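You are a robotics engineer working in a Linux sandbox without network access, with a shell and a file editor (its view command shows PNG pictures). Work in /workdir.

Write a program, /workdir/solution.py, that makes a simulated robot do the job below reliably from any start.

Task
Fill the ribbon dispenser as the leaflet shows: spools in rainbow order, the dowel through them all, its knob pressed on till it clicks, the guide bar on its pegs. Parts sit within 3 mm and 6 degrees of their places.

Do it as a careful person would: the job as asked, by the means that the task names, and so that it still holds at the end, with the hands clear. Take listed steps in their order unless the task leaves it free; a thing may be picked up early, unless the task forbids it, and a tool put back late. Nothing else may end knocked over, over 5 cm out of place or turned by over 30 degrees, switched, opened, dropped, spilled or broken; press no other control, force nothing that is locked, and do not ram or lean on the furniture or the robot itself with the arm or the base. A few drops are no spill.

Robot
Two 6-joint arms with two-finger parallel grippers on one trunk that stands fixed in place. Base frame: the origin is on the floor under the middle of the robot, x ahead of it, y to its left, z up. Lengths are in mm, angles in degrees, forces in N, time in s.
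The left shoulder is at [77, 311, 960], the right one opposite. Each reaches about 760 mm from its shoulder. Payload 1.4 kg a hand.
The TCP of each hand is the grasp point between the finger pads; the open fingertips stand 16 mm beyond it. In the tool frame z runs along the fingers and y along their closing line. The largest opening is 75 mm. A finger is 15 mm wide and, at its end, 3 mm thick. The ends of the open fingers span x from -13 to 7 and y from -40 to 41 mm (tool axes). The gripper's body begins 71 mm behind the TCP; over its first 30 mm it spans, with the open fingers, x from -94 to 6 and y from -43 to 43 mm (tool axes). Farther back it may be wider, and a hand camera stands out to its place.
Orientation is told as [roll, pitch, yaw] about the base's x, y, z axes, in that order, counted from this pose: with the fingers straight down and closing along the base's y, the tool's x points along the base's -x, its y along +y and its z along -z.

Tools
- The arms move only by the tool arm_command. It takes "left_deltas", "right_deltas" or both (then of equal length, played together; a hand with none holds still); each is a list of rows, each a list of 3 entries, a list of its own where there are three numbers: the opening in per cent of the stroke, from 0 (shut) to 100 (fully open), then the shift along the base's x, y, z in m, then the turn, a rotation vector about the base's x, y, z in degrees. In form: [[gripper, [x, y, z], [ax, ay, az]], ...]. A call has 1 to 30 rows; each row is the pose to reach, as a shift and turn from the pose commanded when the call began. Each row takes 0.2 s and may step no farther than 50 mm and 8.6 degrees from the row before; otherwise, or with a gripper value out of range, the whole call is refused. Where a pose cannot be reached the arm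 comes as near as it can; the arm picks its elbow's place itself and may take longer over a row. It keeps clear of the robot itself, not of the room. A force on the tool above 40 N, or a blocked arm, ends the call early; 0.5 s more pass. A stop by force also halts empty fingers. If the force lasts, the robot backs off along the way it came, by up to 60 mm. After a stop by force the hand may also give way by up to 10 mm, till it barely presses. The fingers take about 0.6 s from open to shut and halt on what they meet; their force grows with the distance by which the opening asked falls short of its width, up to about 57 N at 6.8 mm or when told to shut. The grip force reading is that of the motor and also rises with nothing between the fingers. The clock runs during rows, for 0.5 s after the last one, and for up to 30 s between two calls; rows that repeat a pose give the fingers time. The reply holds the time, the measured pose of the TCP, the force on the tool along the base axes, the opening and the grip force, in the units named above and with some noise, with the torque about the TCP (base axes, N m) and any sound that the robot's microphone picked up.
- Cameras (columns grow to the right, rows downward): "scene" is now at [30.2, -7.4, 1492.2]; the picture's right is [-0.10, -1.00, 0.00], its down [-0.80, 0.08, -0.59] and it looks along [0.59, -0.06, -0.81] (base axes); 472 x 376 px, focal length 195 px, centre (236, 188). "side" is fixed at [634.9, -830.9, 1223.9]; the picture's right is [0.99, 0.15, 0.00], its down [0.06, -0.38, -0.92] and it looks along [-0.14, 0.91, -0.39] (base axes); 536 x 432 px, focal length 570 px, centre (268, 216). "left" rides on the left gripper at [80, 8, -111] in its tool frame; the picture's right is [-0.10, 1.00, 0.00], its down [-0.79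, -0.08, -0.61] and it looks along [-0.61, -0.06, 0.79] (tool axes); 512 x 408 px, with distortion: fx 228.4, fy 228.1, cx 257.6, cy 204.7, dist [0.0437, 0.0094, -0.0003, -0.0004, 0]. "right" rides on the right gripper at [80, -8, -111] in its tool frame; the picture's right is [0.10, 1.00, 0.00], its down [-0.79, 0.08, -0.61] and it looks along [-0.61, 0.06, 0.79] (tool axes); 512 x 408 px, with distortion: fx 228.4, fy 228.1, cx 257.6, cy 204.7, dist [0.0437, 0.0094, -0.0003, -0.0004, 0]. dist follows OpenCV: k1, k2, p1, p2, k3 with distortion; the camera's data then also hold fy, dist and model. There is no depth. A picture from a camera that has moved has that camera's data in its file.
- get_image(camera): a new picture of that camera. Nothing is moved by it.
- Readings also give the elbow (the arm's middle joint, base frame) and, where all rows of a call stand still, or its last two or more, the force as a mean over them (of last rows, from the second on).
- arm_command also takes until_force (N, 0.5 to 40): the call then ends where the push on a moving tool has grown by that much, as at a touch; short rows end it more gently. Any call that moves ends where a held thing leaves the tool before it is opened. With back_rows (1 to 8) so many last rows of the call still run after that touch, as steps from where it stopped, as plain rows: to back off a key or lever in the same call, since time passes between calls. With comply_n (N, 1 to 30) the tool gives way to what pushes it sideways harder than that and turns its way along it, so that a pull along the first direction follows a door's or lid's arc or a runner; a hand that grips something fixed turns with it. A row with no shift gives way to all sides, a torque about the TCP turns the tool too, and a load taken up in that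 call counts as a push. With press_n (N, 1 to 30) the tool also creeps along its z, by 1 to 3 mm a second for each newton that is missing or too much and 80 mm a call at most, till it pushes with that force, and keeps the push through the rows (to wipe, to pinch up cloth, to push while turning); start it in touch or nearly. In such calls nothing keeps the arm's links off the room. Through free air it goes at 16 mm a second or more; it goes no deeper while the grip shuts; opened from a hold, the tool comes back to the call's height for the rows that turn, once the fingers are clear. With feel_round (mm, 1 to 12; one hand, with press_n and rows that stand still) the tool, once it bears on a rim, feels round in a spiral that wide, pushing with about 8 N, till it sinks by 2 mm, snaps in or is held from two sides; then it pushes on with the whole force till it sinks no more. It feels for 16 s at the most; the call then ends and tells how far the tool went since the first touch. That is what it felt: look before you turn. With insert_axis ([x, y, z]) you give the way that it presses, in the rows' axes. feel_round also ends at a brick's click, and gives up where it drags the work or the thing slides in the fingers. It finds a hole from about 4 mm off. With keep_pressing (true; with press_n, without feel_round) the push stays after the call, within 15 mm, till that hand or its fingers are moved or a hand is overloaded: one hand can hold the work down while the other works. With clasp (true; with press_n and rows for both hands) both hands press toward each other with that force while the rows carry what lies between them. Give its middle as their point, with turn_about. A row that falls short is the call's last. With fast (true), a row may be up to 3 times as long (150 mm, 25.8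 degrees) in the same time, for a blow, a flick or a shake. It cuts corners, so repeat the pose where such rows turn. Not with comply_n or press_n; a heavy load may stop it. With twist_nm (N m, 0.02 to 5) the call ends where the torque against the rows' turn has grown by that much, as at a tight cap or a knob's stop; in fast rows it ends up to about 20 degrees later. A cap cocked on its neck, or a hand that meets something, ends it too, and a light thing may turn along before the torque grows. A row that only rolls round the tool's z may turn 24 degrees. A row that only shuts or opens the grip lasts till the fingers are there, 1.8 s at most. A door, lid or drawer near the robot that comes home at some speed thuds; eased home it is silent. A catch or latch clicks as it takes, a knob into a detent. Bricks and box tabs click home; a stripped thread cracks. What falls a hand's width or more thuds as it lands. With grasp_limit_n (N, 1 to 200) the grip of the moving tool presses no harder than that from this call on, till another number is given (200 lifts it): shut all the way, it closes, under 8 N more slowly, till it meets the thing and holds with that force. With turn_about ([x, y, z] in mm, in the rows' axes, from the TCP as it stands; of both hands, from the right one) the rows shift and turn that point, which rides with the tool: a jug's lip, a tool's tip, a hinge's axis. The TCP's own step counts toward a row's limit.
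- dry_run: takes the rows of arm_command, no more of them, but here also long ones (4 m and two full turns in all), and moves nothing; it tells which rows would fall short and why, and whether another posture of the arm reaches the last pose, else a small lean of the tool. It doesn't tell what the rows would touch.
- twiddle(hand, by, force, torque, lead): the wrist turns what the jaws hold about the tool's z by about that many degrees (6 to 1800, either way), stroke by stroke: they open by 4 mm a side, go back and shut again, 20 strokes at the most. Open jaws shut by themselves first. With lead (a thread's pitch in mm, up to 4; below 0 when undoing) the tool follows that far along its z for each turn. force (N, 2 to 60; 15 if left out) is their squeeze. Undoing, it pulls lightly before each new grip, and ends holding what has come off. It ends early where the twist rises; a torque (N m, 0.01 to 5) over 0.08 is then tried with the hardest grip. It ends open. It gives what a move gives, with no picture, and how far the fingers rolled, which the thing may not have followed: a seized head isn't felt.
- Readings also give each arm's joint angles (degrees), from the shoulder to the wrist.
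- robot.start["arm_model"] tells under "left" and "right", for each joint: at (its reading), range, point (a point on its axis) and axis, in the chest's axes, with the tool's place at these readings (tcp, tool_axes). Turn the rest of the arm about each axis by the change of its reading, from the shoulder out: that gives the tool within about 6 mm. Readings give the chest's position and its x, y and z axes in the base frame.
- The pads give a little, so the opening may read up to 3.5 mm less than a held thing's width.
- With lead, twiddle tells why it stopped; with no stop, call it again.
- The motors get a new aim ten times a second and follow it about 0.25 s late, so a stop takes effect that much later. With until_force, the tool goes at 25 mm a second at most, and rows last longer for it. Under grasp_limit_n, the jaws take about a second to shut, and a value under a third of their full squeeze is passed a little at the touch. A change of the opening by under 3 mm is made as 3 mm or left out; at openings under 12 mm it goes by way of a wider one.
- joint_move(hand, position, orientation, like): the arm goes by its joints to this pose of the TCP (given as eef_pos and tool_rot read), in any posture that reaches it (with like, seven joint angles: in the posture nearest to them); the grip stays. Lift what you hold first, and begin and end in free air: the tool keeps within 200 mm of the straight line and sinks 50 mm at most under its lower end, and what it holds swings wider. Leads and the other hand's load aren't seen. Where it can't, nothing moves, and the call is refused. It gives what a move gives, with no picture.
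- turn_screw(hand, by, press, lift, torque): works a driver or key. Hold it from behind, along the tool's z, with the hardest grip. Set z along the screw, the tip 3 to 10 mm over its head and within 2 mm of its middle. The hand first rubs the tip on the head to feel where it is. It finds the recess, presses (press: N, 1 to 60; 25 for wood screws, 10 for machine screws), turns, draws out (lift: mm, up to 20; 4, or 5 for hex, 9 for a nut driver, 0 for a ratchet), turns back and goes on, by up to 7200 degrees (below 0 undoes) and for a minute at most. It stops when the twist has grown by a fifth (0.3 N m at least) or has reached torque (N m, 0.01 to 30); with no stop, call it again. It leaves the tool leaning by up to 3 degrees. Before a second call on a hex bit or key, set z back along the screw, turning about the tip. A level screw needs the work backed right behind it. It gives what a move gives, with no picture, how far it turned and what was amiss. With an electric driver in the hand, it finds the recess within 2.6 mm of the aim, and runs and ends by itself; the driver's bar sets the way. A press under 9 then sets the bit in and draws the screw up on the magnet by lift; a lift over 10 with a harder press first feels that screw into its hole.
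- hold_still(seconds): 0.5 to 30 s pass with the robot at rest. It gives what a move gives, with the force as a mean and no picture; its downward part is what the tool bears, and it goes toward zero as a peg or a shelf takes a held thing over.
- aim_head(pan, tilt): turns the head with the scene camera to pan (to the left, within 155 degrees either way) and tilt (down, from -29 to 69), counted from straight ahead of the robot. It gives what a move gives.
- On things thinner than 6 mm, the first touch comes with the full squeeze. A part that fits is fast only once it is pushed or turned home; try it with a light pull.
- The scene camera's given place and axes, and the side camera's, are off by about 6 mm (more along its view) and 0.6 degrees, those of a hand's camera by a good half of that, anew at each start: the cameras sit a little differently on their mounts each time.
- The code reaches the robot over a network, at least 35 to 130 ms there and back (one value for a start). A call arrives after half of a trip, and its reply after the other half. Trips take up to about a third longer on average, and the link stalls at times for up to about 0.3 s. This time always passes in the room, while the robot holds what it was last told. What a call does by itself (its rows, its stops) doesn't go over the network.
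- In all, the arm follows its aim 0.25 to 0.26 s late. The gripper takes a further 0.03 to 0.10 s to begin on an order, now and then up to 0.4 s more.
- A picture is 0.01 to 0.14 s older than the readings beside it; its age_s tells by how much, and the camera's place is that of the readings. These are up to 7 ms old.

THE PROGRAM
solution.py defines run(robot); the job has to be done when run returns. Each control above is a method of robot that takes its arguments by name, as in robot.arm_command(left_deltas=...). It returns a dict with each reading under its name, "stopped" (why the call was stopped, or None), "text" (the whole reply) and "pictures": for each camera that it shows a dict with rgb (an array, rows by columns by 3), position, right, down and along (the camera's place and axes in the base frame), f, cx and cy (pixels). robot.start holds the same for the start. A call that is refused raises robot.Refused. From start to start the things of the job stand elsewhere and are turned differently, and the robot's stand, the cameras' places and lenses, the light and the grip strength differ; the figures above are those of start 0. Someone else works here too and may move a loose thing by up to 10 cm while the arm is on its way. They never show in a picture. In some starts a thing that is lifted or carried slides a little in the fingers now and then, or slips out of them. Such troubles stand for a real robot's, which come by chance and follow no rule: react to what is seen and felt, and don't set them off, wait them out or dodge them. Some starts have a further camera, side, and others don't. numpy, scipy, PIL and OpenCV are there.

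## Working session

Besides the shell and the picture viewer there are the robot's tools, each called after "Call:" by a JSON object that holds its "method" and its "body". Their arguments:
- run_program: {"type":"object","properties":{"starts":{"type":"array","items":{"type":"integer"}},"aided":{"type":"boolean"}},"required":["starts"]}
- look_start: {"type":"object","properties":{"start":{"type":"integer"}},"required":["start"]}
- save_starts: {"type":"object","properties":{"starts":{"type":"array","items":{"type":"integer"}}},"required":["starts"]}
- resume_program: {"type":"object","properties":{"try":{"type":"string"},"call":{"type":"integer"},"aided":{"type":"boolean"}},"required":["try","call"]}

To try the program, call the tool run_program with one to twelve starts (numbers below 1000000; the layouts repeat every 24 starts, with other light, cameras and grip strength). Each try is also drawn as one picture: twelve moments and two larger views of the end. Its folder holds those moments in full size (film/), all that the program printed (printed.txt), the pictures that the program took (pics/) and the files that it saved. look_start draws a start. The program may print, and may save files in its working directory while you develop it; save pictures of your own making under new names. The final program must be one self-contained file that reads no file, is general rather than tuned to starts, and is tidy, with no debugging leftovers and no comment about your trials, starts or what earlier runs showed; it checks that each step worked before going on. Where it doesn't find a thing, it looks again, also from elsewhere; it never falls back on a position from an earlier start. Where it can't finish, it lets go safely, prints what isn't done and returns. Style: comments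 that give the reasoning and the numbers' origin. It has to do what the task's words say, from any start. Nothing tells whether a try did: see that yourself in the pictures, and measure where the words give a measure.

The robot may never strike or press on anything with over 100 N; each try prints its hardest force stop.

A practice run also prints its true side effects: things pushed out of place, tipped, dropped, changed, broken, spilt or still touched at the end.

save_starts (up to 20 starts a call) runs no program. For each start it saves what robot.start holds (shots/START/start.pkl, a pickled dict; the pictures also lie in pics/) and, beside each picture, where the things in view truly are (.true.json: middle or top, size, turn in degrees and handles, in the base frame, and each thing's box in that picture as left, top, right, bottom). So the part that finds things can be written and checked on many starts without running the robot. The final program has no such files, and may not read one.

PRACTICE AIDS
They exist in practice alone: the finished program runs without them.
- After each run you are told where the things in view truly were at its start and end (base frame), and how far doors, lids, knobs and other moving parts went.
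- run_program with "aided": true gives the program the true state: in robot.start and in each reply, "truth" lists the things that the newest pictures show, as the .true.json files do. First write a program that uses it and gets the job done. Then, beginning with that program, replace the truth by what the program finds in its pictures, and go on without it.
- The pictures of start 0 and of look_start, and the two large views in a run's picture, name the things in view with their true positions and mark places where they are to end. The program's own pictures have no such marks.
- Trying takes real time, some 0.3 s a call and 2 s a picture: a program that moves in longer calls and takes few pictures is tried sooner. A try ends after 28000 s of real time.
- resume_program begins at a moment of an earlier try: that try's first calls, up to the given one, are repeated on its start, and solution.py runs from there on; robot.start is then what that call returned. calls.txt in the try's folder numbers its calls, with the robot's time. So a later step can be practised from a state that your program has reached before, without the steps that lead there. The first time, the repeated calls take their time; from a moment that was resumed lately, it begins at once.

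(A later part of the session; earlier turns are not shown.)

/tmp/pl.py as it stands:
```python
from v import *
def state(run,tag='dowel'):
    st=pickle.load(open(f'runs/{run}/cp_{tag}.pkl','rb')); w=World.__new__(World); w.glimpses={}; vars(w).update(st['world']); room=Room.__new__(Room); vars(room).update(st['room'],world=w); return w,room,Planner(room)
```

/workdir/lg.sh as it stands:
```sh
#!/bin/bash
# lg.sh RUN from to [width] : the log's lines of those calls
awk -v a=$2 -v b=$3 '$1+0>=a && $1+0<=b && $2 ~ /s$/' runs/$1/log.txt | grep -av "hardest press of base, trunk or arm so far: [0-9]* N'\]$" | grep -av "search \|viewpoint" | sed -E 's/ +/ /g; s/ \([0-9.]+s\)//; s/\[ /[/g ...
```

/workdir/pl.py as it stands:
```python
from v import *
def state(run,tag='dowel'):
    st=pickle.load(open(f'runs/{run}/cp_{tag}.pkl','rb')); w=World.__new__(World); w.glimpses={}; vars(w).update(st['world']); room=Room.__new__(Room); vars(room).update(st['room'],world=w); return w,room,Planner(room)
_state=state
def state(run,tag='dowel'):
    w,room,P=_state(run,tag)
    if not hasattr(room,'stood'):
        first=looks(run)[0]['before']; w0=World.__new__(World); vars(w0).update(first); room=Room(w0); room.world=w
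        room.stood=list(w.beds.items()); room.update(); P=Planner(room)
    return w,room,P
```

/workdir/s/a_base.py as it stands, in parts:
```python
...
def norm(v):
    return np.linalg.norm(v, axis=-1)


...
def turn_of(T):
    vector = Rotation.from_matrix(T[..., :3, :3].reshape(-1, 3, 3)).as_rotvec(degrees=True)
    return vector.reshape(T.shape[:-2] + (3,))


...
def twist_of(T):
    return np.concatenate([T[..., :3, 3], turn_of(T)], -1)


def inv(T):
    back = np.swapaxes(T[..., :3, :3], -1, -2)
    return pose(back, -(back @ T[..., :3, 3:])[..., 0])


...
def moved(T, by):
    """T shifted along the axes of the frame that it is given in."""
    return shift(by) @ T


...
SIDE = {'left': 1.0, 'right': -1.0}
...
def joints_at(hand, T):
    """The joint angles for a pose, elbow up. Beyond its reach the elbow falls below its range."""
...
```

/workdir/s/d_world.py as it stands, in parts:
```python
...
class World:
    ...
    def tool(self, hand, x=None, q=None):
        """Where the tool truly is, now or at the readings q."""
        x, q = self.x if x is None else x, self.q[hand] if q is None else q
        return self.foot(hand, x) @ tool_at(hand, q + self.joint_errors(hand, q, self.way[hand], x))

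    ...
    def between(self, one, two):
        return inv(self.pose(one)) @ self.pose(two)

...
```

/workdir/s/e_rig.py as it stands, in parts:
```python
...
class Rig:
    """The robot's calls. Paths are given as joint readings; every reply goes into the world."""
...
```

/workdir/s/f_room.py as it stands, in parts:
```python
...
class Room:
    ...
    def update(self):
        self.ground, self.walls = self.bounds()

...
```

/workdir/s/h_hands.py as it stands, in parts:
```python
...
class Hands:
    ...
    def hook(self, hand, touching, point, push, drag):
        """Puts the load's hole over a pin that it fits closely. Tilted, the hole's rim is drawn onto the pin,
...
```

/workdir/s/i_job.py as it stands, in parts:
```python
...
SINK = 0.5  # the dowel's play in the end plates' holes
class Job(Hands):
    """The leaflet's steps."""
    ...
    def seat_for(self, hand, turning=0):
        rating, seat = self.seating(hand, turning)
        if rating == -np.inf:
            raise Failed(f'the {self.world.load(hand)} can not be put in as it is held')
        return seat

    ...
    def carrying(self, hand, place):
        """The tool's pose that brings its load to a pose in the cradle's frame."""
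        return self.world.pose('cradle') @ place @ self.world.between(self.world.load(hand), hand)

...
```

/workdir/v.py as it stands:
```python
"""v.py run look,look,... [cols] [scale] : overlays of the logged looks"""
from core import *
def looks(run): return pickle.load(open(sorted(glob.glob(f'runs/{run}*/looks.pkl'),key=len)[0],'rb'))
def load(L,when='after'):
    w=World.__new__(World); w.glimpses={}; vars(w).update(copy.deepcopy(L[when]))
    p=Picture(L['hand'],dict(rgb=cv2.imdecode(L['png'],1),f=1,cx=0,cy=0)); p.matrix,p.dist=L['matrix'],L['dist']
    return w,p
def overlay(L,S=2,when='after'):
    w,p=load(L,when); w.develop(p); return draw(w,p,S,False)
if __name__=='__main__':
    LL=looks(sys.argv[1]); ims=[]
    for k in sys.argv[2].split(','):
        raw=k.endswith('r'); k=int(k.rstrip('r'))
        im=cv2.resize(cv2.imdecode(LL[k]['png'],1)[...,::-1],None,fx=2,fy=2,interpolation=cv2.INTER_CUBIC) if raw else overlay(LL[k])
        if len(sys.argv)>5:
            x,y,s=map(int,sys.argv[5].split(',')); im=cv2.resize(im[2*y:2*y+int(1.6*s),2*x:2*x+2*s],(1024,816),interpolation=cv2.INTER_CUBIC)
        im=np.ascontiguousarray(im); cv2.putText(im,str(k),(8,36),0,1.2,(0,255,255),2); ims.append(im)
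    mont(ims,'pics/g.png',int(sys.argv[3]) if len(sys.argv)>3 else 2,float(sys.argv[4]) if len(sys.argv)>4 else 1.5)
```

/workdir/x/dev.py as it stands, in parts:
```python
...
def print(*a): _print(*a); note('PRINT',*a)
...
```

```bash
cd /workdir; ls runs/028_start139; grep -a "PRINT" runs/028_start139/log.txt; n=$(grep -a "refused" runs/028_start139/log.txt | head -1 | awk '{print $1}'); ./lg.sh 028_start139 $((n-22)) $((n+45)) 190; cat s/e_rig.py
```

```text
calls.txt
cp_bar.pkl
cp_dowel.pkl
cp_end.pkl
cp_knob.pkl
cp_spools.pkl
film
film.png
log.pkl
log.txt
looks.pkl
moves.pkl
pics
printed.txt
solution.py
196   475s PRINT dowel [0.9 0.1] at 475s
247   587s PRINT knob: a move was refused: row 1 steps farther than a row can; nothing moved
269   641s PRINT knob: the right hand was held up 10 mm short
335   804s PRINT knob [0. 0.] at 804s
378   902s PRINT bar [0.9 0. ] at 902s
382   919s PRINT The dispenser is filled.
226 546s look#67 l ('cradle',) cra 0.80/133 !19, bar 0.99/157, dow 0.82/22, kno 0.94/16
227 549s slide l err [-1. -0. -0.7] 0.4° F [-1.3 -0.7 0.4]
228 549s look#68 l ('knob',) cra 0.92/85, bar 0.99/115, dow 0.58/19, kno 0.75/20
231 556s look#69 r ('cradle', 'knob') cra 0.92/196, bar 1.00/145, dow 0.74/23, kno 0.90/10
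231 556s watch knob out -28.3 org [-1.5 5.8] tip [-1.4 4.5] sd [0.41 0.4 0.69] cradle [517.3 148.3] TRUE [-28. -1.8 5.8]
232 556s look#70 r ('cradle', 'knob') cra 0.89/195, bar 1.00/148, dow 0.74/23, kno 1.00/13
232 556s watch knob out -28.3 org [-1.5 5.9] tip [-1.4 4.7] sd [0.31 0.4 0.49] cradle [517.3 148.3] TRUE [-28. -1.8 5.8]
233 556s look#71 r ('cradle', 'knob') cra 0.88/195, bar 1.00/150, dow 0.78/23, kno 1.00/14
233 556s watch knob out -28.1 org [-1.6 5.9] tip [-1.4 4.6] sd [0.27 0.4 0.41] cradle [517.3 148.3] TRUE [-28. -1.8 5.8]
233 556s grip_dowel ['right'] [(<<run_path>.Grasps object at 0x7f425181c910>, [])] 20.0
233 556s close_on right dowel 22 0
233 556s approach right dowel
235 567s look#72 r ('dowel',) cra 0.99/75, bar 1.00/38, dow 0.91/33
236 570s slide r err [0.1 -0.9 -0.5] 0.2° F [-1.5 -0.7 0.8]
237 570s look#73 r ('dowel',) cra 0.95/76, bar 1.00/36, dow 0.88/34
238 573s slide r err [0.4 0.2 -1. ] 0.2° F [-0.9 0.4 0.4]
239 574s set_grip r 0 -> 20.5
240 574s look#74 r ('cradle',) cra 0.99/69, bar 1.00/18
241 574s look#75 l ('knob',) cra 0.88/89, bar 0.99/119, kno 1.00/11
242 580s slide l err [0.1 1.2 -0.1] 0.2° F [-0.7 -0.3 0.1]
243 580s look#76 l ('knob', 'cradle') cra 0.87/109, bar 0.99/140, dow 0.73/15, kno 0.75/16
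244 580s look#77 r ('cradle',) cra 0.99/67, bar 1.00/17, dow 1.00/15
244 580s let_go right 30.5
245 584s set_grip r 30.5 -> 30.4
247 587s look#78 r ('dowel',) cra 0.99/81, bar 1.00/85, dow 1.00/15
247 587s PRINT knob: a move was refused: row 1 steps farther than a row can; nothing moved
247 587s seat_for knob held [-4.1 -0.2 15.7] axis [0.72 -0.01 0.69] seat [-102. 11. 37.]
247 587s approach left cradle
249 594s look#79 l ('cradle',) cra 0.79/80, bar 0.80/93, dow 0.79/14, kno 0.88/17
250 597s slide l err [-0.4 0.8 -0.4] 0.2° F [0.1 -0.2 -0.1]
251 597s look#80 l ('knob',) cra 0.78/86, bar 1.00/64, dow 0.71/14, kno 0.94/17
256 611s look#81 r ('cradle', 'knob') cra 0.92/50 !18, bar 0.99/151 MISS knob
256 611s watch knob out -26.1 org [-1. -1.6] tip [-1. -1.6] sd [0.37 0.83 1.28] cradle [517.3 148.2] TRUE [-28.4 -4.8 3.8]
257 611s look#82 r ('cradle', 'knob') cra 0.90/48, bar 0.99/154 MISS knob
257 611s watch knob out -26.2 org [-1. -1.6] tip [-1. -1.6] sd [0.38 0.83 1.28] cradle [517.3 148. ] TRUE [-28.4 -4.8 3.8]
258 611s look#83 r ('cradle', 'knob') cra 0.92/48, bar 0.99/155 MISS knob
258 611s watch knob out -26.3 org [-0.9 -1.6] tip [-0.9 -1.5] sd [0.39 0.83 1.28] cradle [517.2 147.9] TRUE [-28.4 -4.8 3.8]
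258 611s grip_dowel ['right'] [(<<run_path>.Grasps object at 0x7f425181c910>, [])] 20.0
258 611s close_on right dowel 22 0
258 611s approach right dowel
262 629s look#84 r ('dowel',) cra 0.99/74, bar 1.00/41, dow 0.94/33
263 633s slide r err [-1.3 -0.3 0.4] 0.3° F [-1. -0.9 0.6]
264 633s look#85 r ('dowel',) cra 0.97/76, bar 1.00/39, dow 0.91/35
267 638s let_go right 44
268 638s set_grip r 44 -> 44.5
269 641s PRINT knob: the right hand was held up 10 mm short
269 641s park right
270 645s park right
270 645s set_down left
271 645s look#86 l ('knob',) cra 0.78/83, bar 1.00/65, kno 0.79/19
271 645s park right
275 660s look#87 l ('knob',) kno 0.76/21
276 663s slide l err [0.3 -1.1 1.6] 0.2° F [-0.5 -0.4 -0.2]
277 665s slide l err [-0.7 -1.3 0.5] 0.2° F [-0.6 0.2 0. ]
277 665s let_go left 28.8
278 666s set_grip l 28.8 -> 28.9
280 669s look#88 l ('knob',) dow 0.72/25, kno 1.00/17
280 669s slide_cradle
280 669s park right
280 669s close_on left cradle 60 0
280 669s approach left cradle
283 684s look#89 l ('cradle',) cra 0.89/185, bar 1.00/90, dow 0.86/14
284 688s slide l err [-2.3 0.3 -1.9] 0.9° F [-1.2 0.4 1. ]
285 688s look#90 l ('cradle',) cra 0.93/169, bar 0.95/86, dow 0.93/14
286 691s slide l err [-1.1 -1.6 -1.8] 0.4° F [2.1 0.4 0.1]
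287 693s set_grip l 0 -> 59.5
288 693s look#91 l ('cradle',) cra 0.84/81, bar 0.96/91
291 698s look#92 l ('cradle',) cra 0.83/83, bar 0.96/54
291 698s let_go left 75.0
292 701s set_grip l 75.0 -> 74.6
# ------------------------------------------------------------------------------------------ rig

# Each kind of part's weight (N), from how far it pulls the arm down, and its centre of mass.
WEIGHTS = {'spool': (0.25, (0, 0, 0)), 'dowel': (0.15, (-60, 0, 0)), 'knob': (0.07, (0, 0, 0)), 'bar': (0.3, (0, 0, 0))}


class Rig:
    """The robot's calls. Paths are given as joint readings; every reply goes into the world."""

    def __init__(self, robot):
        self.robot, self.reply = robot, robot.start
        self.aim = {hand: self.reading(hand) for hand in SIDE}  # the commanded pose, which no reply tells
        self.guesses = dict.fromkeys(SIDE, np.inf)  # after a stop the aim is the mean of what so many moves have told
        self.grip = {hand: STROKE for hand in SIDE}
        self.heard = ''
        self.world = World(self.aim)
        self.pictures = {hand: Picture(hand, robot.start['pictures'][hand]) for hand in SIDE}

    def reading(self, hand):
        rotation = Rotation.from_euler('xyz', self.reply[hand + '_tool_rot'], degrees=True).as_matrix()
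        return pose(rotation, self.reply[hand + '_eef_pos']) @ FINGERS_DOWN

    def effort(self, hand, q, point, force):
        """How far the joints' commands have to lie beyond q for a force at a point of the tool's frame."""
        true = q + self.world.joint_errors(hand, q, 0, self.world.x)
        return torques(hand, links(hand, true), apply(tool_at(hand, true), point), force[..., None, :]) / STIFFNESS

    def bearing(self, hand, q):
        """The commands that hold the joints at q against the weight of the load."""
        name = self.world.load(hand)
        if not name:
            return q
        weight, centre = WEIGHTS[kind(name)]
        return q + self.effort(hand, q, apply(self.world.between(hand, name), centre), weight * Z)

    def ways(self, hand, path):
        """Which way each joint goes at each row; a turn back by less than a quarter degree counts in part."""
        steps = np.diff(path, axis=0, prepend=[self.world.q[hand]]) / 0.12
        ways = itertools.accumulate(steps, lambda way, step: np.clip(way + step, -1, 1), initial=self.world.way[hand])
        return np.array(list(ways)[1:])

    def send(self, aims, ways):
        """One call. For each hand that takes part: a stack of poses, and the way its joints go last."""
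        count, rows = max(map(len, aims.values())), {}
        for hand, poses in aims.items():
            poses = poses[np.minimum(np.arange(count), len(poses) - 1)]
            shifts, spins = (poses - self.aim[hand])[:, :3, 3] / 1000, turn_of(poses @ inv(self.aim[hand]))
            opening = 100 * self.grip[hand] / STROKE
            rows[hand + '_deltas'] = [[opening, a.tolist(), b.tolist()] for a, b in zip(shifts, spins)]
        try:
            self.reply = self.robot.arm_command(**rows)
        except self.robot.Refused as refusal:
            raise Failed(f'a move was refused: {refusal}') from None
        for hand in SIDE:
            self.world.arm_moved(hand, joints_at(hand, self.reading(hand)), ways.get(hand, self.world.way[hand]))
            self.world.opening[hand] = self.reply[hand + '_opening']
        self.heard += self.reply.get('heard', '')
        self.aim.update({hand: poses[-1] for hand, poses in aims.items()})
        # A row that falls short ends the call like a stop, but is told under a key of its own.
        return self.reply['stopped'] or next((why for key, why in self.reply.items() if 'out of reach' in key), None)

    def rest(self, hands):
        """Gives the arms a second to come to rest."""
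        self.send({hand: self.aim[hand][None].repeat(5, 0) for hand in hands}, {})

    def command(self, aims, ways):
        """Returns why the call was stopped, if it was."""
        stopped = self.send(aims, ways)
        if stopped:
            self.rest(aims)
            for hand in aims:
                self.guess_aim(hand, 1)
                self.guesses[hand] = 0
        return stopped

    def guess_aim(self, hand, weight):
        """Where the arm rests tells its aim to some 3 mm after a move through free air, and to 10 after a stop."""
        told = tool_at(hand, self.bearing(hand, self.world.q[hand]) + LAG * self.world.way[hand])
        self.aim[hand] = self.aim[hand] @ twist(weight * twist_of(inv(self.aim[hand]) @ told))

    def follow(self, hand, path):
        """Leads a hand along a path. Returns why it was stopped, if it was."""
        while len(path):
            # A call has 30 rows at most, and beyond a quarter turn their rotation vectors spread apart.
            within = np.cumprod(norm(turn_of(inv(self.aim[hand]) @ tool_at(hand, path[:29]))) < 90).sum()
            part, path = np.split(path, [max(within, 1)])
            ways = self.ways(hand, part)
            commands = tool_at(hand, np.clip(self.bearing(hand, part) + LAG * ways, LOW + 0.3, HIGH - 0.3))
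            before = self.world.q[hand]
            stopped = self.command({hand: commands[[*range(len(part)), -1]]}, {hand: ways[-1]})
            if stopped:
                return stopped
            if norm(self.world.q[hand] - before) > 5:
                self.guesses[hand] += 1
                self.guess_aim(hand, 1 / self.guesses[hand])
        return None

    def shake(self, hand, q):
        """A shiver that dies away leaves each joint in the middle of its friction's dead band."""
        fading = [0.8, -0.7, 0.6, -0.5, 0.45, -0.4, 0.35, -0.3, 0.2, -0.1, 0, 0]
        swings = np.outer(fading, [0.6, 0.8, -1.2, 1, 0.8, 0.8])
        return self.command({hand: tool_at(hand, self.bearing(hand, q) + swings)}, {hand: np.zeros(6)})

    def press(self, pushes):
        """For each hand: a short path, a point of the tool's frame, and the force that it is to push with at each
        row. The soft joints need the command some 5 mm further on for each newton, and turned by a degree."""
        aims, ways = {}, {}
        for hand, (path, point, forces) in pushes.items():
            way = self.ways(hand, path)
            commands = self.bearing(hand, path) + LAG * way + self.effort(hand, path, point, forces)
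            aims[hand], ways[hand] = tool_at(hand, commands), way[-1]
        self.command(aims, ways)

    def relax(self, hand):
        """Takes the command back to where the arm is, so that it presses no more."""
        start = joints_at(hand, self.aim[hand])
        path = paced(hand, np.linspace(start, self.bearing(hand, self.world.q[hand]), 20), 25, 4)
        self.command({hand: tool_at(hand, path)}, {hand: np.zeros(6)})

    def set_grip(self, hand, opening):
        self.grip[hand] = min(opening, STROKE)
        self.command({hand: self.aim[hand][None]}, {})
        return self.world.opening[hand]

    def picture(self, hand):
        self.pictures[hand] = Picture(hand, self.robot.get_image(camera=hand)['pictures'][hand])
        return self.pictures[hand]
```

```bash
cd /workdir; export OMP_NUM_THREADS=1; cat > /tmp/q.py <<'E'
from v import *
log=pickle.load(open('runs/028_start139/log.pkl','rb'))
for n,name,kw,r in log:
    if n in (236,238,239,242,244,245,246,262-1,263,265,266,267,268) and name=='arm_command':
        for h in SIDE:
            if h+'_deltas' in kw:
                d=kw[h+'_deltas']; print(n,h,len(d),'first',np.round(np.array(d[0][1])*1000,1),np.round(d[0][2],1),'last',np.round(np.array(d[-1][1])*1000,1),np.round(d[-1][2],1),'pos',r[h+'_eef_pos'],'F',r[h+'_wrist_force'],'q',r[h+'_joint angles'],r['stopped'])
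LL=looks('028_start139'); L=LL[76]
w,p=load(L); job=Job.__new__(Job); job.world=w; job.rig=Rig.__new__(Rig); vars(job.rig).update(L['rig'],world=w); 
from pl import *
_,room,P=state('028_start139','dowel'); room.world=w; job.room=room; job.planner=P
def cmd(aims,ways):
    for h,a in aims.items():
        a=np.concatenate([[job.rig.aim[h]],a]); print(h,'steps',norm(np.diff(a[:,:3,3],axis=0)).round(1)[:8],norm(turn_of(inv(a[:-1])@a[1:])).round(1)[:8]); print(joints_at(h,a[0]),joints_at(h,a[1]),w.q[h])
    raise SystemExit
job.rig.command=cmd
seat=job.seat_for('left'); print(seat.round(2))
touching=job.carrying('left',moved(seat,[-12,0,-SINK])); print(twist_of(inv(w.tool('left'))@touching))
job.hook('left',touching,10*X,1.2*X,-Z)
E
python3 - < /tmp/q.py; python3 v.py 028_start139 76,79,81,85 2 1.4
```

```text
236 right 6 first [-0.1  3.3 -3.8] [-0.2 -0.2 -0.2] last [  4.5  20.9 -20.8] [-0.2 -0.1  0.1] pos [544.9, 25.3, 801.6] F [-1.5, -0.7, 0.8] q [21.2, 59.9, 0.0, 76.8, 11.2, 56.1, 105.2] None
238 right 5 first [ 0.6  2.1 -2.9] [ 0.  -0.2  0.1] last [  4.   15.3 -15.4] [ 0.1 -0.   0.1] pos [549.4, 41.6, 785.8] F [-0.9, 0.4, 0.4] q [22.7, 64.1, 0.0, 72.4, 10.7, 56.8, 106.7] None
239 right 1 first [0. 0. 0.] [0. 0. 0.] last [0. 0. 0.] [0. 0. 0.] pos [549.7, 41.6, 786.0] F [-0.8, -0.9, 0.3] q [22.7, 64.1, 0.0, 72.4, 10.5, 56.8, 106.7] None
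242 left 9 first [-1.7 -2.2 -3.2] [-1.1  0.2  0. ] last [-0.  -5.  -7.6] [-7.5 -0.8 -0.4] pos [512.2, 272.9, 784.4] F [-0.7, -0.3, 0.1] q [-16.1, 62.0, 0.0, 77.6, 47.3, 42.2, 73.8] None
245 right 1 first [0. 0. 0.] [0. 0. 0.] last [0. 0. 0.] [0. 0. 0.] pos [550.4, 42.2, 785.0] F [-1.7, -0.5, 0.8] q [22.7, 64.4, 0.0, 72.2, 10.3, 56.8, 106.8] None
246 right 9 first [ 1.2 -4.4  5.9] [ 0.1 -0.6  0.1] last [-31.7  -9.1  46.8] [ 0.1 -0.6  0. ] pos [517.0, 31.1, 827.3] F [0.3, -0.9, 0.3] q [23.0, 51.9, 0.0, 86.3, 8.7, 57.0, 106.9] None
261 right 12 first [ 2.6 -2.8  0.3] [-0.   4.8 -5.1] last [ 44.8 -26.6 -37.7] [  3.2  42.5 -47.2] pos [537.7, 5.6, 821.8] F [-1.8, -1.0, -0.1] q [19.3, 54.8, 0.0, 81.6, 12.9, 55.0, 103.5] None
263 right 6 first [-0.9  2.2 -2.9] [-0.1 -0.  -0.1] last [  4.6  19.9 -21.2] [-0.   0.1 -0.2] pos [542.7, 25.4, 801.9] F [-1.0, -0.9, 0.6] q [21.2, 59.6, 0.0, 77.4, 11.0, 55.8, 105.5] None
265 right 5 first [-0.3  2.5 -2. ] [ 0.1 -0.2  0.2] last [  4.6  15.3 -14.7] [ 0.1 -0.2  0. ] pos [552.0, 40.9, 796.4] F [-0.9, -1.3, 2.5] q [22.5, 62.9, 0.0, 72.8, 10.5, 56.5, 107.0] None
266 right 2 first [-0.9 -0.4 -1.1] [-0.1  0.2  0. ] last [-0.9 -0.4 -1.1] [-0.1  0.2  0. ] pos [552.2, 41.0, 796.4] F [-1.3, -1.1, 3.1] q [22.5, 63.0, 0.0, 72.7, 10.5, 56.5, 107.0] None
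267 right 1 first [ 4.2 -0.7 13.2] [ 0.7 -1.1  0. ] last [ 4.2 -0.7 13.2] [ 0.7 -1.1  0. ] pos [552.8, 40.6, 797.9] F [1.0, 0.0, 0.4] q [22.4, 62.8, 0.0, 72.9, 10.3, 56.4, 107.1] None
268 right 1 first [0. 0. 0.] [0. 0. 0.] last [0. 0. 0.] [0. 0. 0.] pos [552.8, 40.6, 797.6] F [0.3, 0.2, -0.2] q [22.4, 62.8, 0.0, 72.9, 10.3, 56.4, 107.1] NoneTraceback (most recent call last):
  File "<stdin>", line 17, in <module>
  File "/workdir/s/i_job.py", line 42, in seat_for
    rating, seat = self.seating(hand, turning)
                   ~~~~~~~~~~~~^^^^^^^^^^^^^^^
  File "/workdir/s/i_job.py", line 37, in seating
    name, grasp = self.world.load(hand), self.planner.present_grasp(hand)
                                         ~~~~~~~~~~~~~~~~~~~~~~~~~~^^^^^^
  File "/workdir/s/g_grasps.py", line 128, in present_grasp
    return Grasps(round(self.world.opening[hand] + 1.2), self.world.between(self.world.load(hand), hand)[None], 0)
                                                         ~~~~~~~~~~~~~~~~~~^^^^^^^^^^^^^^^^^^^^^^^^^^^^^
  File "/workdir/s/d_world.py", line 122, in between
    return inv(self.pose(one)) @ self.pose(two)
               ~~~~~~~~~^^^^^
  File "/workdir/s/d_world.py", line 118, in pose
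    carrier, place = self.parts[name]
                     ~~~~~~~~~~^^^^^^
KeyError: None
```

```bash
cd /workdir; export OMP_NUM_THREADS=1; sed -i 's/job.planner=P$/job.planner=Planner(room)/' /tmp/q.py; python3 - < /tmp/q.py 2>&1 | tail -14
```

```text
263 right 6 first [-0.9  2.2 -2.9] [-0.1 -0.  -0.1] last [  4.6  19.9 -21.2] [-0.   0.1 -0.2] pos [542.7, 25.4, 801.9] F [-1.0, -0.9, 0.6] q [21.2, 59.6, 0.0, 77.4, 11.0, 55.8, 105.5] None
265 right 5 first [-0.3  2.5 -2. ] [ 0.1 -0.2  0.2] last [  4.6  15.3 -14.7] [ 0.1 -0.2  0. ] pos [552.0, 40.9, 796.4] F [-0.9, -1.3, 2.5] q [22.5, 62.9, 0.0, 72.8, 10.5, 56.5, 107.0] None
266 right 2 first [-0.9 -0.4 -1.1] [-0.1  0.2  0. ] last [-0.9 -0.4 -1.1] [-0.1  0.2  0. ] pos [552.2, 41.0, 796.4] F [-1.3, -1.1, 3.1] q [22.5, 63.0, 0.0, 72.7, 10.5, 56.5, 107.0] None
267 right 1 first [ 4.2 -0.7 13.2] [ 0.7 -1.1  0. ] last [ 4.2 -0.7 13.2] [ 0.7 -1.1  0. ] pos [552.8, 40.6, 797.9] F [1.0, 0.0, 0.4] q [22.4, 62.8, 0.0, 72.9, 10.3, 56.4, 107.1] None
268 right 1 first [0. 0. 0.] [0. 0. 0.] last [0. 0. 0.] [0. 0. 0.] pos [552.8, 40.6, 797.6] F [0.3, 0.2, -0.2] q [22.4, 62.8, 0.0, 72.9, 10.3, 56.4, 107.1] None
[[   1.      0.      0.   -102.  ]
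 [   0.      0.38    0.92   11.  ]
 [   0.     -0.92    0.38   37.2 ]
 [   0.      0.      0.      1.  ]]
[ 5.35  7.29  3.15 20.4  -5.31 21.92]
left steps [6.7 3.1 2.7 2.7 2.7 2.4 2.4 2.4] [31.7  3.1  3.   3.   3.   0.3  0.3  0.3]
[-16.23  62.53  77.21  47.61  41.7   73.46] [-14.98  46.84 107.78   0.53  46.72  74.65] [-16.11  62.05  77.5   47.39  42.21  73.72]
right steps [1.5 0.  0.  0.  0.  1.7 1.7 1.7] [0.5 0.  0.  0.  0.  0.3 0.3 0.3]
[ 22.82  64.29  72.46  10.34  56.98 107.12] [ 22.87  64.42  72.22  10.09  56.96 106.98] [ 22.7   64.11  72.49  10.4   56.85 106.76]
```

View /workdir/pics/g.png

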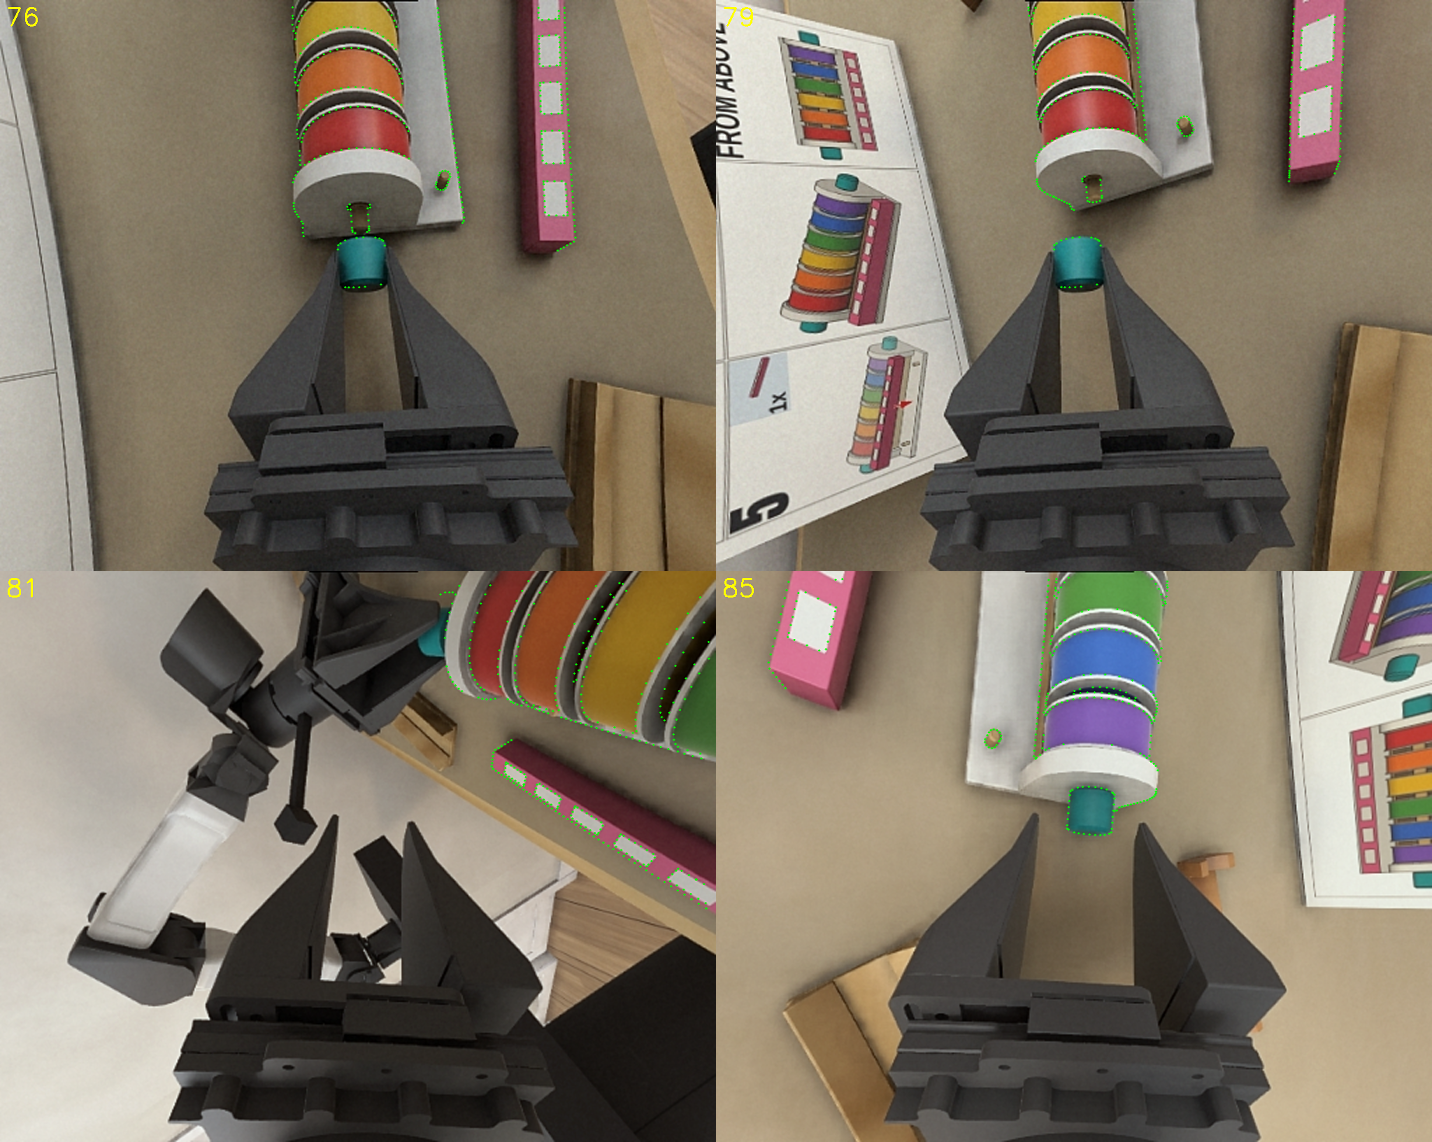

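```bash
cd /workdir; export OMP_NUM_THREADS=1; cat > /tmp/q.py <<'E'
from v import *
LL=looks('028_start139')
for k in range(64,87):
    w,p=load(LL[k])
    if w.load('left'): B=w.between('left','knob'); print(k,LL[k]['hand'],B[:3,3].round(1),B[:3,0].round(2),'pitch %.1f'%np.degrees(np.arctan2(B[2,0],B[0,0])), 'sd',np.sqrt(np.diag(w.P)[w.at['knob']]).round(1), {n:(np.round(t['centre']),t.get('yaw')) for n,t in LL[k]['truth'].items() if n in('cradle','knob')})
w,p=load(LL[85]); print({n:T[:3,3].round() for n,T in w.beds.items()})
E
python3 - < /tmp/q.py; python3 v.py 028_start139 72r,73r,84r,85r 2 1.4
```

```text
67 left [-3.9 -0.2 15.9] [0.74 0.01 0.67] pitch 42.3 sd [0.8 2.6 0.5 0.  0.7 1.5] {'cradle': (array([526., 143., 773.]), -82.0), 'knob': (array([517., 281., 805.]), -172.0)}
68 left [-4.2 -0.2 16.1] [0.74 0.01 0.67] pitch 42.3 sd [0.6 2.  0.4 0.  0.5 1. ] {'cradle': (array([526., 143., 773.]), -82.0), 'knob': (array([518., 273., 783.]), -170.0)}
69 right [-1.5 -0.2  9.4] [0.64 0.01 0.76] pitch 49.8 sd [0.5 0.6 0.4 0.  0.7 1.6] {'cradle': (array([526., 143., 773.]), -82.0), 'knob': (array([517., 273., 783.]), -170.0)}
70 right [-1.4 -0.2  9.3] [0.65 0.01 0.76] pitch 49.4 sd [0.4 0.5 0.4 0.  0.6 1.1] {'cradle': (array([526., 143., 773.]), -82.0), 'knob': (array([517., 273., 783.]), -170.0)}
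71 right [-1.3 -0.2  9.5] [ 0.65 -0.    0.76] pitch 49.8 sd [0.3 0.5 0.4 0.  0.6 0.7] {'cradle': (array([526., 143., 773.]), -82.0), 'knob': (array([517., 273., 783.]), -170.0)}
72 right [-1.3 -0.2  9.5] [ 0.65 -0.    0.76] pitch 49.8 sd [0.3 0.5 0.4 0.  0.6 0.7] {'cradle': (array([526., 143., 773.]), -82.0), 'knob': (array([517., 273., 783.]), -170.0)}
73 right [-1.3 -0.2  9.5] [ 0.65 -0.    0.76] pitch 49.7 sd [0.3 0.5 0.4 0.  0.6 0.7] {'cradle': (array([526., 143., 773.]), -82.0), 'knob': (array([517., 273., 783.]), -170.0)}
74 right [-1.3 -0.2  9.5] [ 0.65 -0.    0.76] pitch 49.7 sd [0.3 0.5 0.4 0.  0.6 0.7] {'cradle': (array([526., 143., 773.]), -82.0), 'knob': (array([517., 273., 783.]), -171.0)}
75 left [-2.5 -0.  11.8] [ 0.65 -0.    0.76] pitch 49.2 sd [1.5 3.5 0.7 0.  0.7 2.8] {'cradle': (array([526., 143., 773.]), -82.0), 'knob': (array([517., 273., 783.]), -171.0)}
76 left [-4.1 -0.2 15.7] [ 0.72 -0.01  0.69] pitch 43.6 sd [0.6 1.9 0.4 0.  0.6 1.4] {'cradle': (array([526., 143., 773.]), -82.0), 'knob': (array([520., 265., 780.]), -172.0)}
77 right [-4.1 -0.2 15.7] [ 0.72 -0.01  0.69] pitch 43.6 sd [0.6 1.9 0.4 0.  0.6 1.4] {'cradle': (array([526., 143., 773.]), -82.0), 'knob': (array([520., 265., 780.]), -172.0)}
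78 right [-4.1 -0.2 15.7] [ 0.72 -0.01  0.69] pitch 43.6 sd [0.6 1.9 0.4 0.  0.6 1.4] {'cradle': (array([526., 143., 773.]), -82.0), 'knob': (array([520., 265., 780.]), -172.0)}
79 left [-4.4 -0.2 16.1] [ 0.72 -0.    0.69] pitch 43.8 sd [0.5 1.6 0.3 0.  0.5 1. ] {'cradle': (array([526., 143., 773.]), -82.0), 'knob': (array([513., 287., 806.]), -172.0)}
80 left [-4.5 -0.2 16.4] [ 0.72 -0.01  0.69] pitch 43.6 sd [0.4 1.4 0.3 0.  0.5 0.8] {'cradle': (array([526., 143., 773.]), -82.0), 'knob': (array([515., 274., 782.]), -172.0)}
81 right [-4.5 -0.2 16.4] [ 0.72 -0.01  0.69] pitch 43.6 sd [0.5 1.4 0.3 0.  0.5 0.8] {'cradle': (array([526., 143., 773.]), -82.0), 'knob': (array([514., 273., 781.]), -172.0)}
82 right [-4.5 -0.2 16.4] [ 0.72 -0.01  0.69] pitch 43.6 sd [0.5 1.4 0.3 0.  0.5 0.8] {'cradle': (array([526., 143., 773.]), -82.0), 'knob': (array([514., 273., 781.]), -172.0)}
83 right [-4.5 -0.2 16.4] [ 0.72 -0.01  0.69] pitch 43.6 sd [0.5 1.4 0.3 0.  0.5 0.8] {'cradle': (array([526., 143., 773.]), -82.0), 'knob': (array([514., 273., 781.]), -172.0)}
84 right [-4.5 -0.2 16.4] [ 0.72 -0.01  0.69] pitch 43.6 sd [0.5 1.4 0.3 0.  0.5 0.8] {'cradle': (array([526., 143., 773.]), -82.0), 'knob': (array([514., 272., 781.]), -172.0)}
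85 right [-4.5 -0.2 16.4] [ 0.72 -0.01  0.69] pitch 43.6 sd [0.5 1.4 0.3 0.  0.5 0.8] {'cradle': (array([526., 143., 773.]), -82.0), 'knob': (array([514., 272., 781.]), -172.0)}
86 left [-4.6 -0.2 16.5] [ 0.72 -0.    0.69] pitch 43.7 sd [0.4 1.3 0.2 0.  0.4 0.7] {'cradle': (array([526., 143., 773.]), -82.0), 'knob': (array([514., 272., 781.]), -172.0)}
{'red': array([ 517., -105.,  774.]), 'orange': array([399., 443., 774.]), 'yellow': array([386., 334., 774.]), 'green': array([480., -66., 774.]), 'blue': array([391., 388., 774.]), 'purple': array([ 548., -150.,  774.]), 'dowel': array([725., -90., 758.])}
```

View /workdir/pics/g.png

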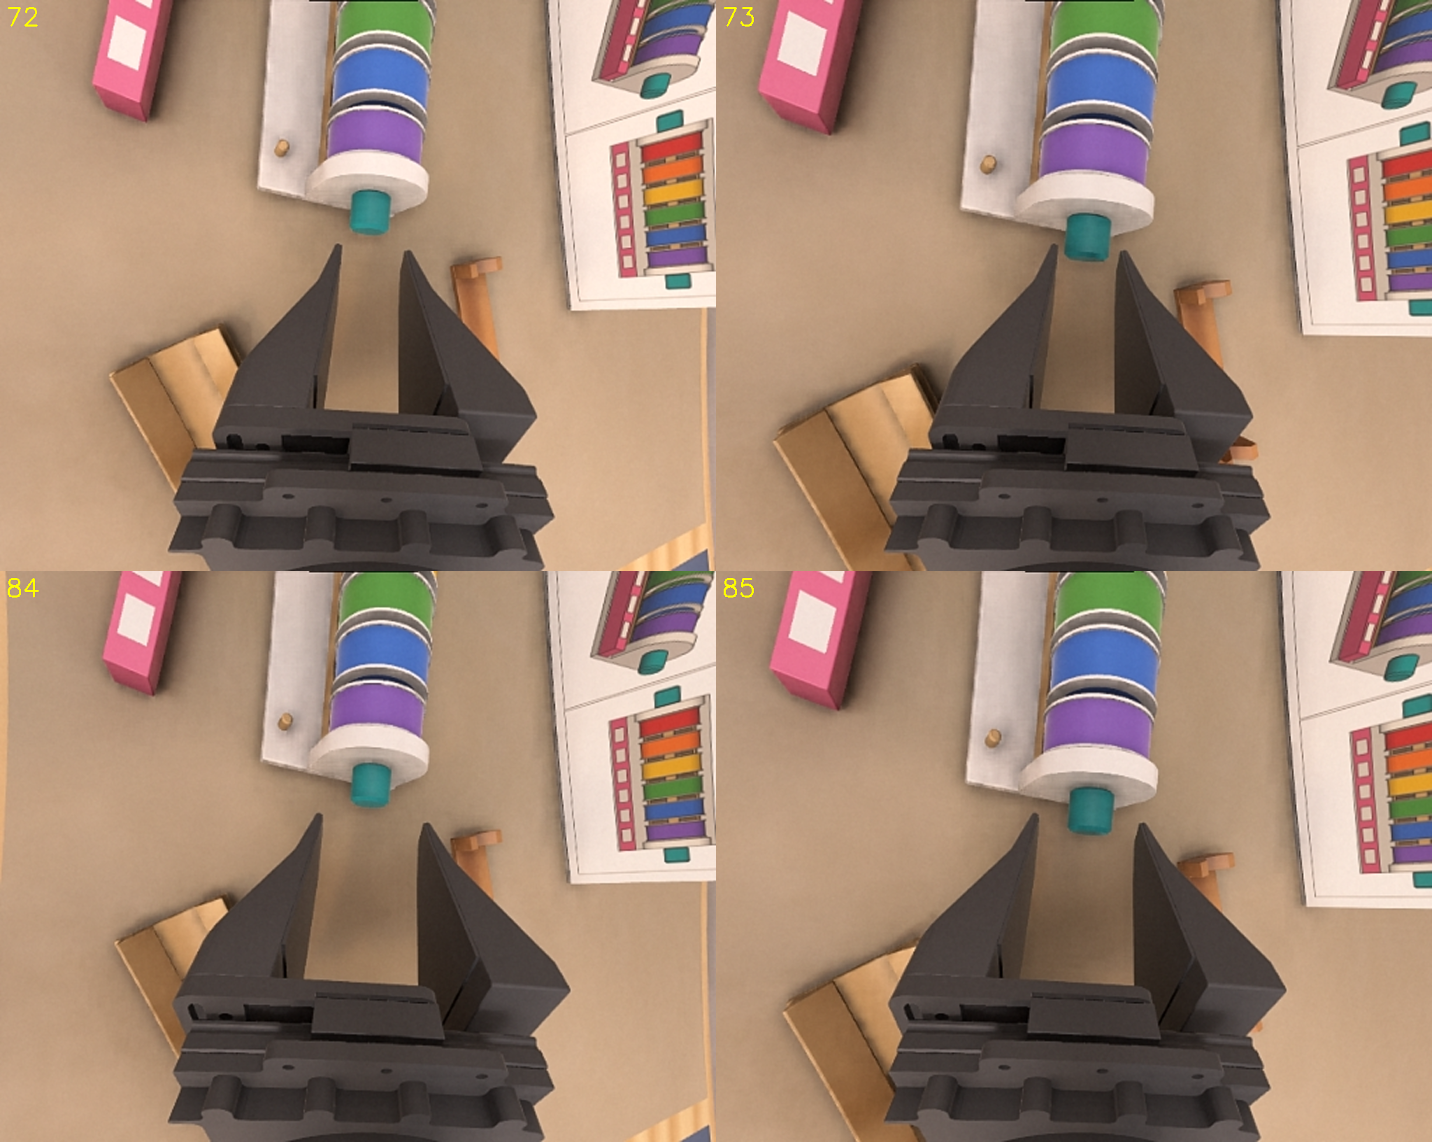

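```bash
cd /workdir; export OMP_NUM_THREADS=1; for f in $(grep -al "held up" runs/02[4-8]_start*/log.txt); do r=$(echo $f | cut -d/ -f2); [ $r = 027_start139 ] && continue; for n in $(grep -a "held up" $f | awk '{print $1}'); do echo "== $r"; ./lg.sh $r $((n-9)) $n 130 | grep -a "close_on\|set_grip\|PRINT\|let_go\|slide"; done; done; cat /tmp/gap.py; sed -n '/^# -.* shapes/,$p' s/b_shapes.py | grep -n -i -A22 "def gripper_shape\|^FINGER\|^BEDS\|def bed\|^HAND_BALLS\|def hand_balls" | head -120
```

```text
== 025_start123
116 302s set_grip r 0 -> 53.0
125 321s PRINT purple: the right hand was held up 8 mm short
== 026_start123
113 295s set_grip r 0 -> 53.0
122 313s PRINT purple: the right hand was held up 33 mm short
== 026_start126
 96 242s slide l err [0.1 -0.4 1. ] 0.2° F [-0.7 -0.3 0.2]
 98 244s slide l err [-0.5 -1. -0.2] 0.3° F [-1.6 0.4 0.8]
 99 246s set_grip l 0 -> 52.4
105 259s PRINT purple: the left hand was held up 35 mm short
== 026_start136
209 515s slide l err [0.7 -0.2 6. ] 0.4° F [1.5 0.2 4.4]
214 525s let_go left 44
215 526s set_grip l 44 -> 43.7
216 528s PRINT dowel: the left hand was held up 27 mm short
== 027_start140
186 425s close_on left knob 22 0
189 434s slide l err [-0.4 0.3 -0.2] 0.2° F [-0.5 -0.2 -0.5]
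193 438s let_go left 44
194 438s set_grip l 44 -> 44.0
195 441s PRINT knob: the left hand was held up 8 mm short
== 028_start139
263 633s slide r err [-1.3 -0.3 0.4] 0.3° F [-1. -0.9 0.6]
267 638s let_go right 44
268 638s set_grip r 44 -> 44.5
269 641s PRINT knob: the right hand was held up 10 mm short
== 028_start150
266 689s slide r err [1.7 -0.3 1.7] 0.5° F [-0.5 -0.4 0.3]
270 694s let_go right 44
271 695s set_grip r 44 -> 44.0
272 698s PRINT knob: the right hand was held up 9 mm short
from pl import *
def gaps(run,k,hand):
    w,p=load(looks(run)[k]); g=gripper_balls(w.opening[hand]); c=apply(w.tool(hand),g[:,:3]); out=[('table',round((c[:,2]-g[:,3]).min()-TABLE_Z,1),np.round(g[(c[:,2]-g[:,3]).argmin()]))]
    for n,(s,T) in w.scene().items():
        if n!=hand:
            d=s.distance(apply(inv(T),c),200)-g[:,3]
            if d.min()<25: out.append((n,round(d.min(),1),np.round(g[d.argmin()])))
    print(run,k,hand,np.round(w.q[hand]),out); return w
206:BEDS = {**{colour: HOLDER for colour in RAINBOW}, 'dowel': rest_shape()}
207-PLATFORM = Shape().box('black', (-90, 162), (-440, 440), (797, 860))  # the slab that carries the arms
208-
209-# Where the leaflet puts each part, in the cradle's frame. A spool lies 0.8 mm below the plates' holes.
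210-HOMES = {**{colour: shift(BORE + [28 * i - 70, 0, -0.8]) for i, colour in enumerate(RAINBOW)},
211-         'dowel': shift(BORE + 102 * X), 'knob': shift(BORE - 102 * X), 'bar': shift([0, -35, 18])}
212-
213-# A finger is a wedge on a long root. At each z of the tool: its back edge, its front edge (x) and its thickness.
214-# The root is hidden from the cameras; its corner is where a leaning hand first touches the table.
215:FINGER = np.array([[16, -7, 2, 2.0], [9, -13, 6.5, 3], [0, -19.5, 6.5, 4.5], [-20, -32, 6.5, 9], [-46, -52, 6.5, 21],
216-                   [-55, -95, 6.5, 21], [-68, -95, 6.5, 21]])
217-# Its outline as the hand's own camera sees it: x, y beyond the inner face, z.
218:FINGER_OUTLINE = np.array([[-44.2, 0, -40], [-31.6, 0, -20], [-19.3, 0, 0], [-10.3, 0, 10], [-7, 0.3, 15.6],
219-                           [2, 1.2, 18.3], [6.5, 1.7, 10], [6.5, 3.2, 0], [6.5, 7.7, -20], [6.5, 19.7, -46]])
220-STROKE = 75.0
221-
222-
223-@functools.lru_cache(maxsize=100)
224:def gripper_shape(opening):
225-    shape = Shape().box('black', (-94, 8), (-45, 45), (-101, -68)).cylinder('black', 32, (-200, -101), (-44, 0, 0), Z)
226-    for side, levels in itertools.product((-1, 1), zip(FINGER, FINGER[1:])):
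227-        shape.hull('black', [(x, side * (opening / 2 + y), z) for z, back, front, thick in levels
228-                             for x in (back, front) for y in (0, thick)])
229-    return shape.box('black', (-20, 98), (-22, 22), (-150, -112))
230-
231-
232-@functools.lru_cache(maxsize=100)
233-def gripper_balls(opening):
234-    """Points with radii (the fourth column) that cover the gripper, closest at the fingertips."""
235-    balls = []
236-    for z in (16, 12, 8, 3, -3, -10, -20, -32, -46, -55):
237-        back, front, thick = (np.interp(-z, -FINGER[:, 0], FINGER[:, i]) for i in (1, 2, 3))
238-        for x in np.linspace(back, front, 3 if z > 5 else 4):
239-            balls += [(x, side * (opening / 2 + y), z, 0) for side in (-1, 1) for y in (0, thick)]
240-    balls += [(x, y, -80, 16) for x in (-80, -56, -32, -8) for y in (-30, 0, 30)]
241-    # The body's corners and back edges, with room for a degree or two.
242-    balls += itertools.product([5], (-42, 42), (-72, -100), [5])
243-    balls += itertools.product([-92], range(-42, 43, 21), (-58, -79, -100), [5])
244-    balls += [(-44, 0, z, 40) for z in (-115, -166)] + [(x, 0, -135, 10) for x in (10, 35, 60)]
245-    return np.array(balls + [(86, 0, -122, 28)])
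246-
```

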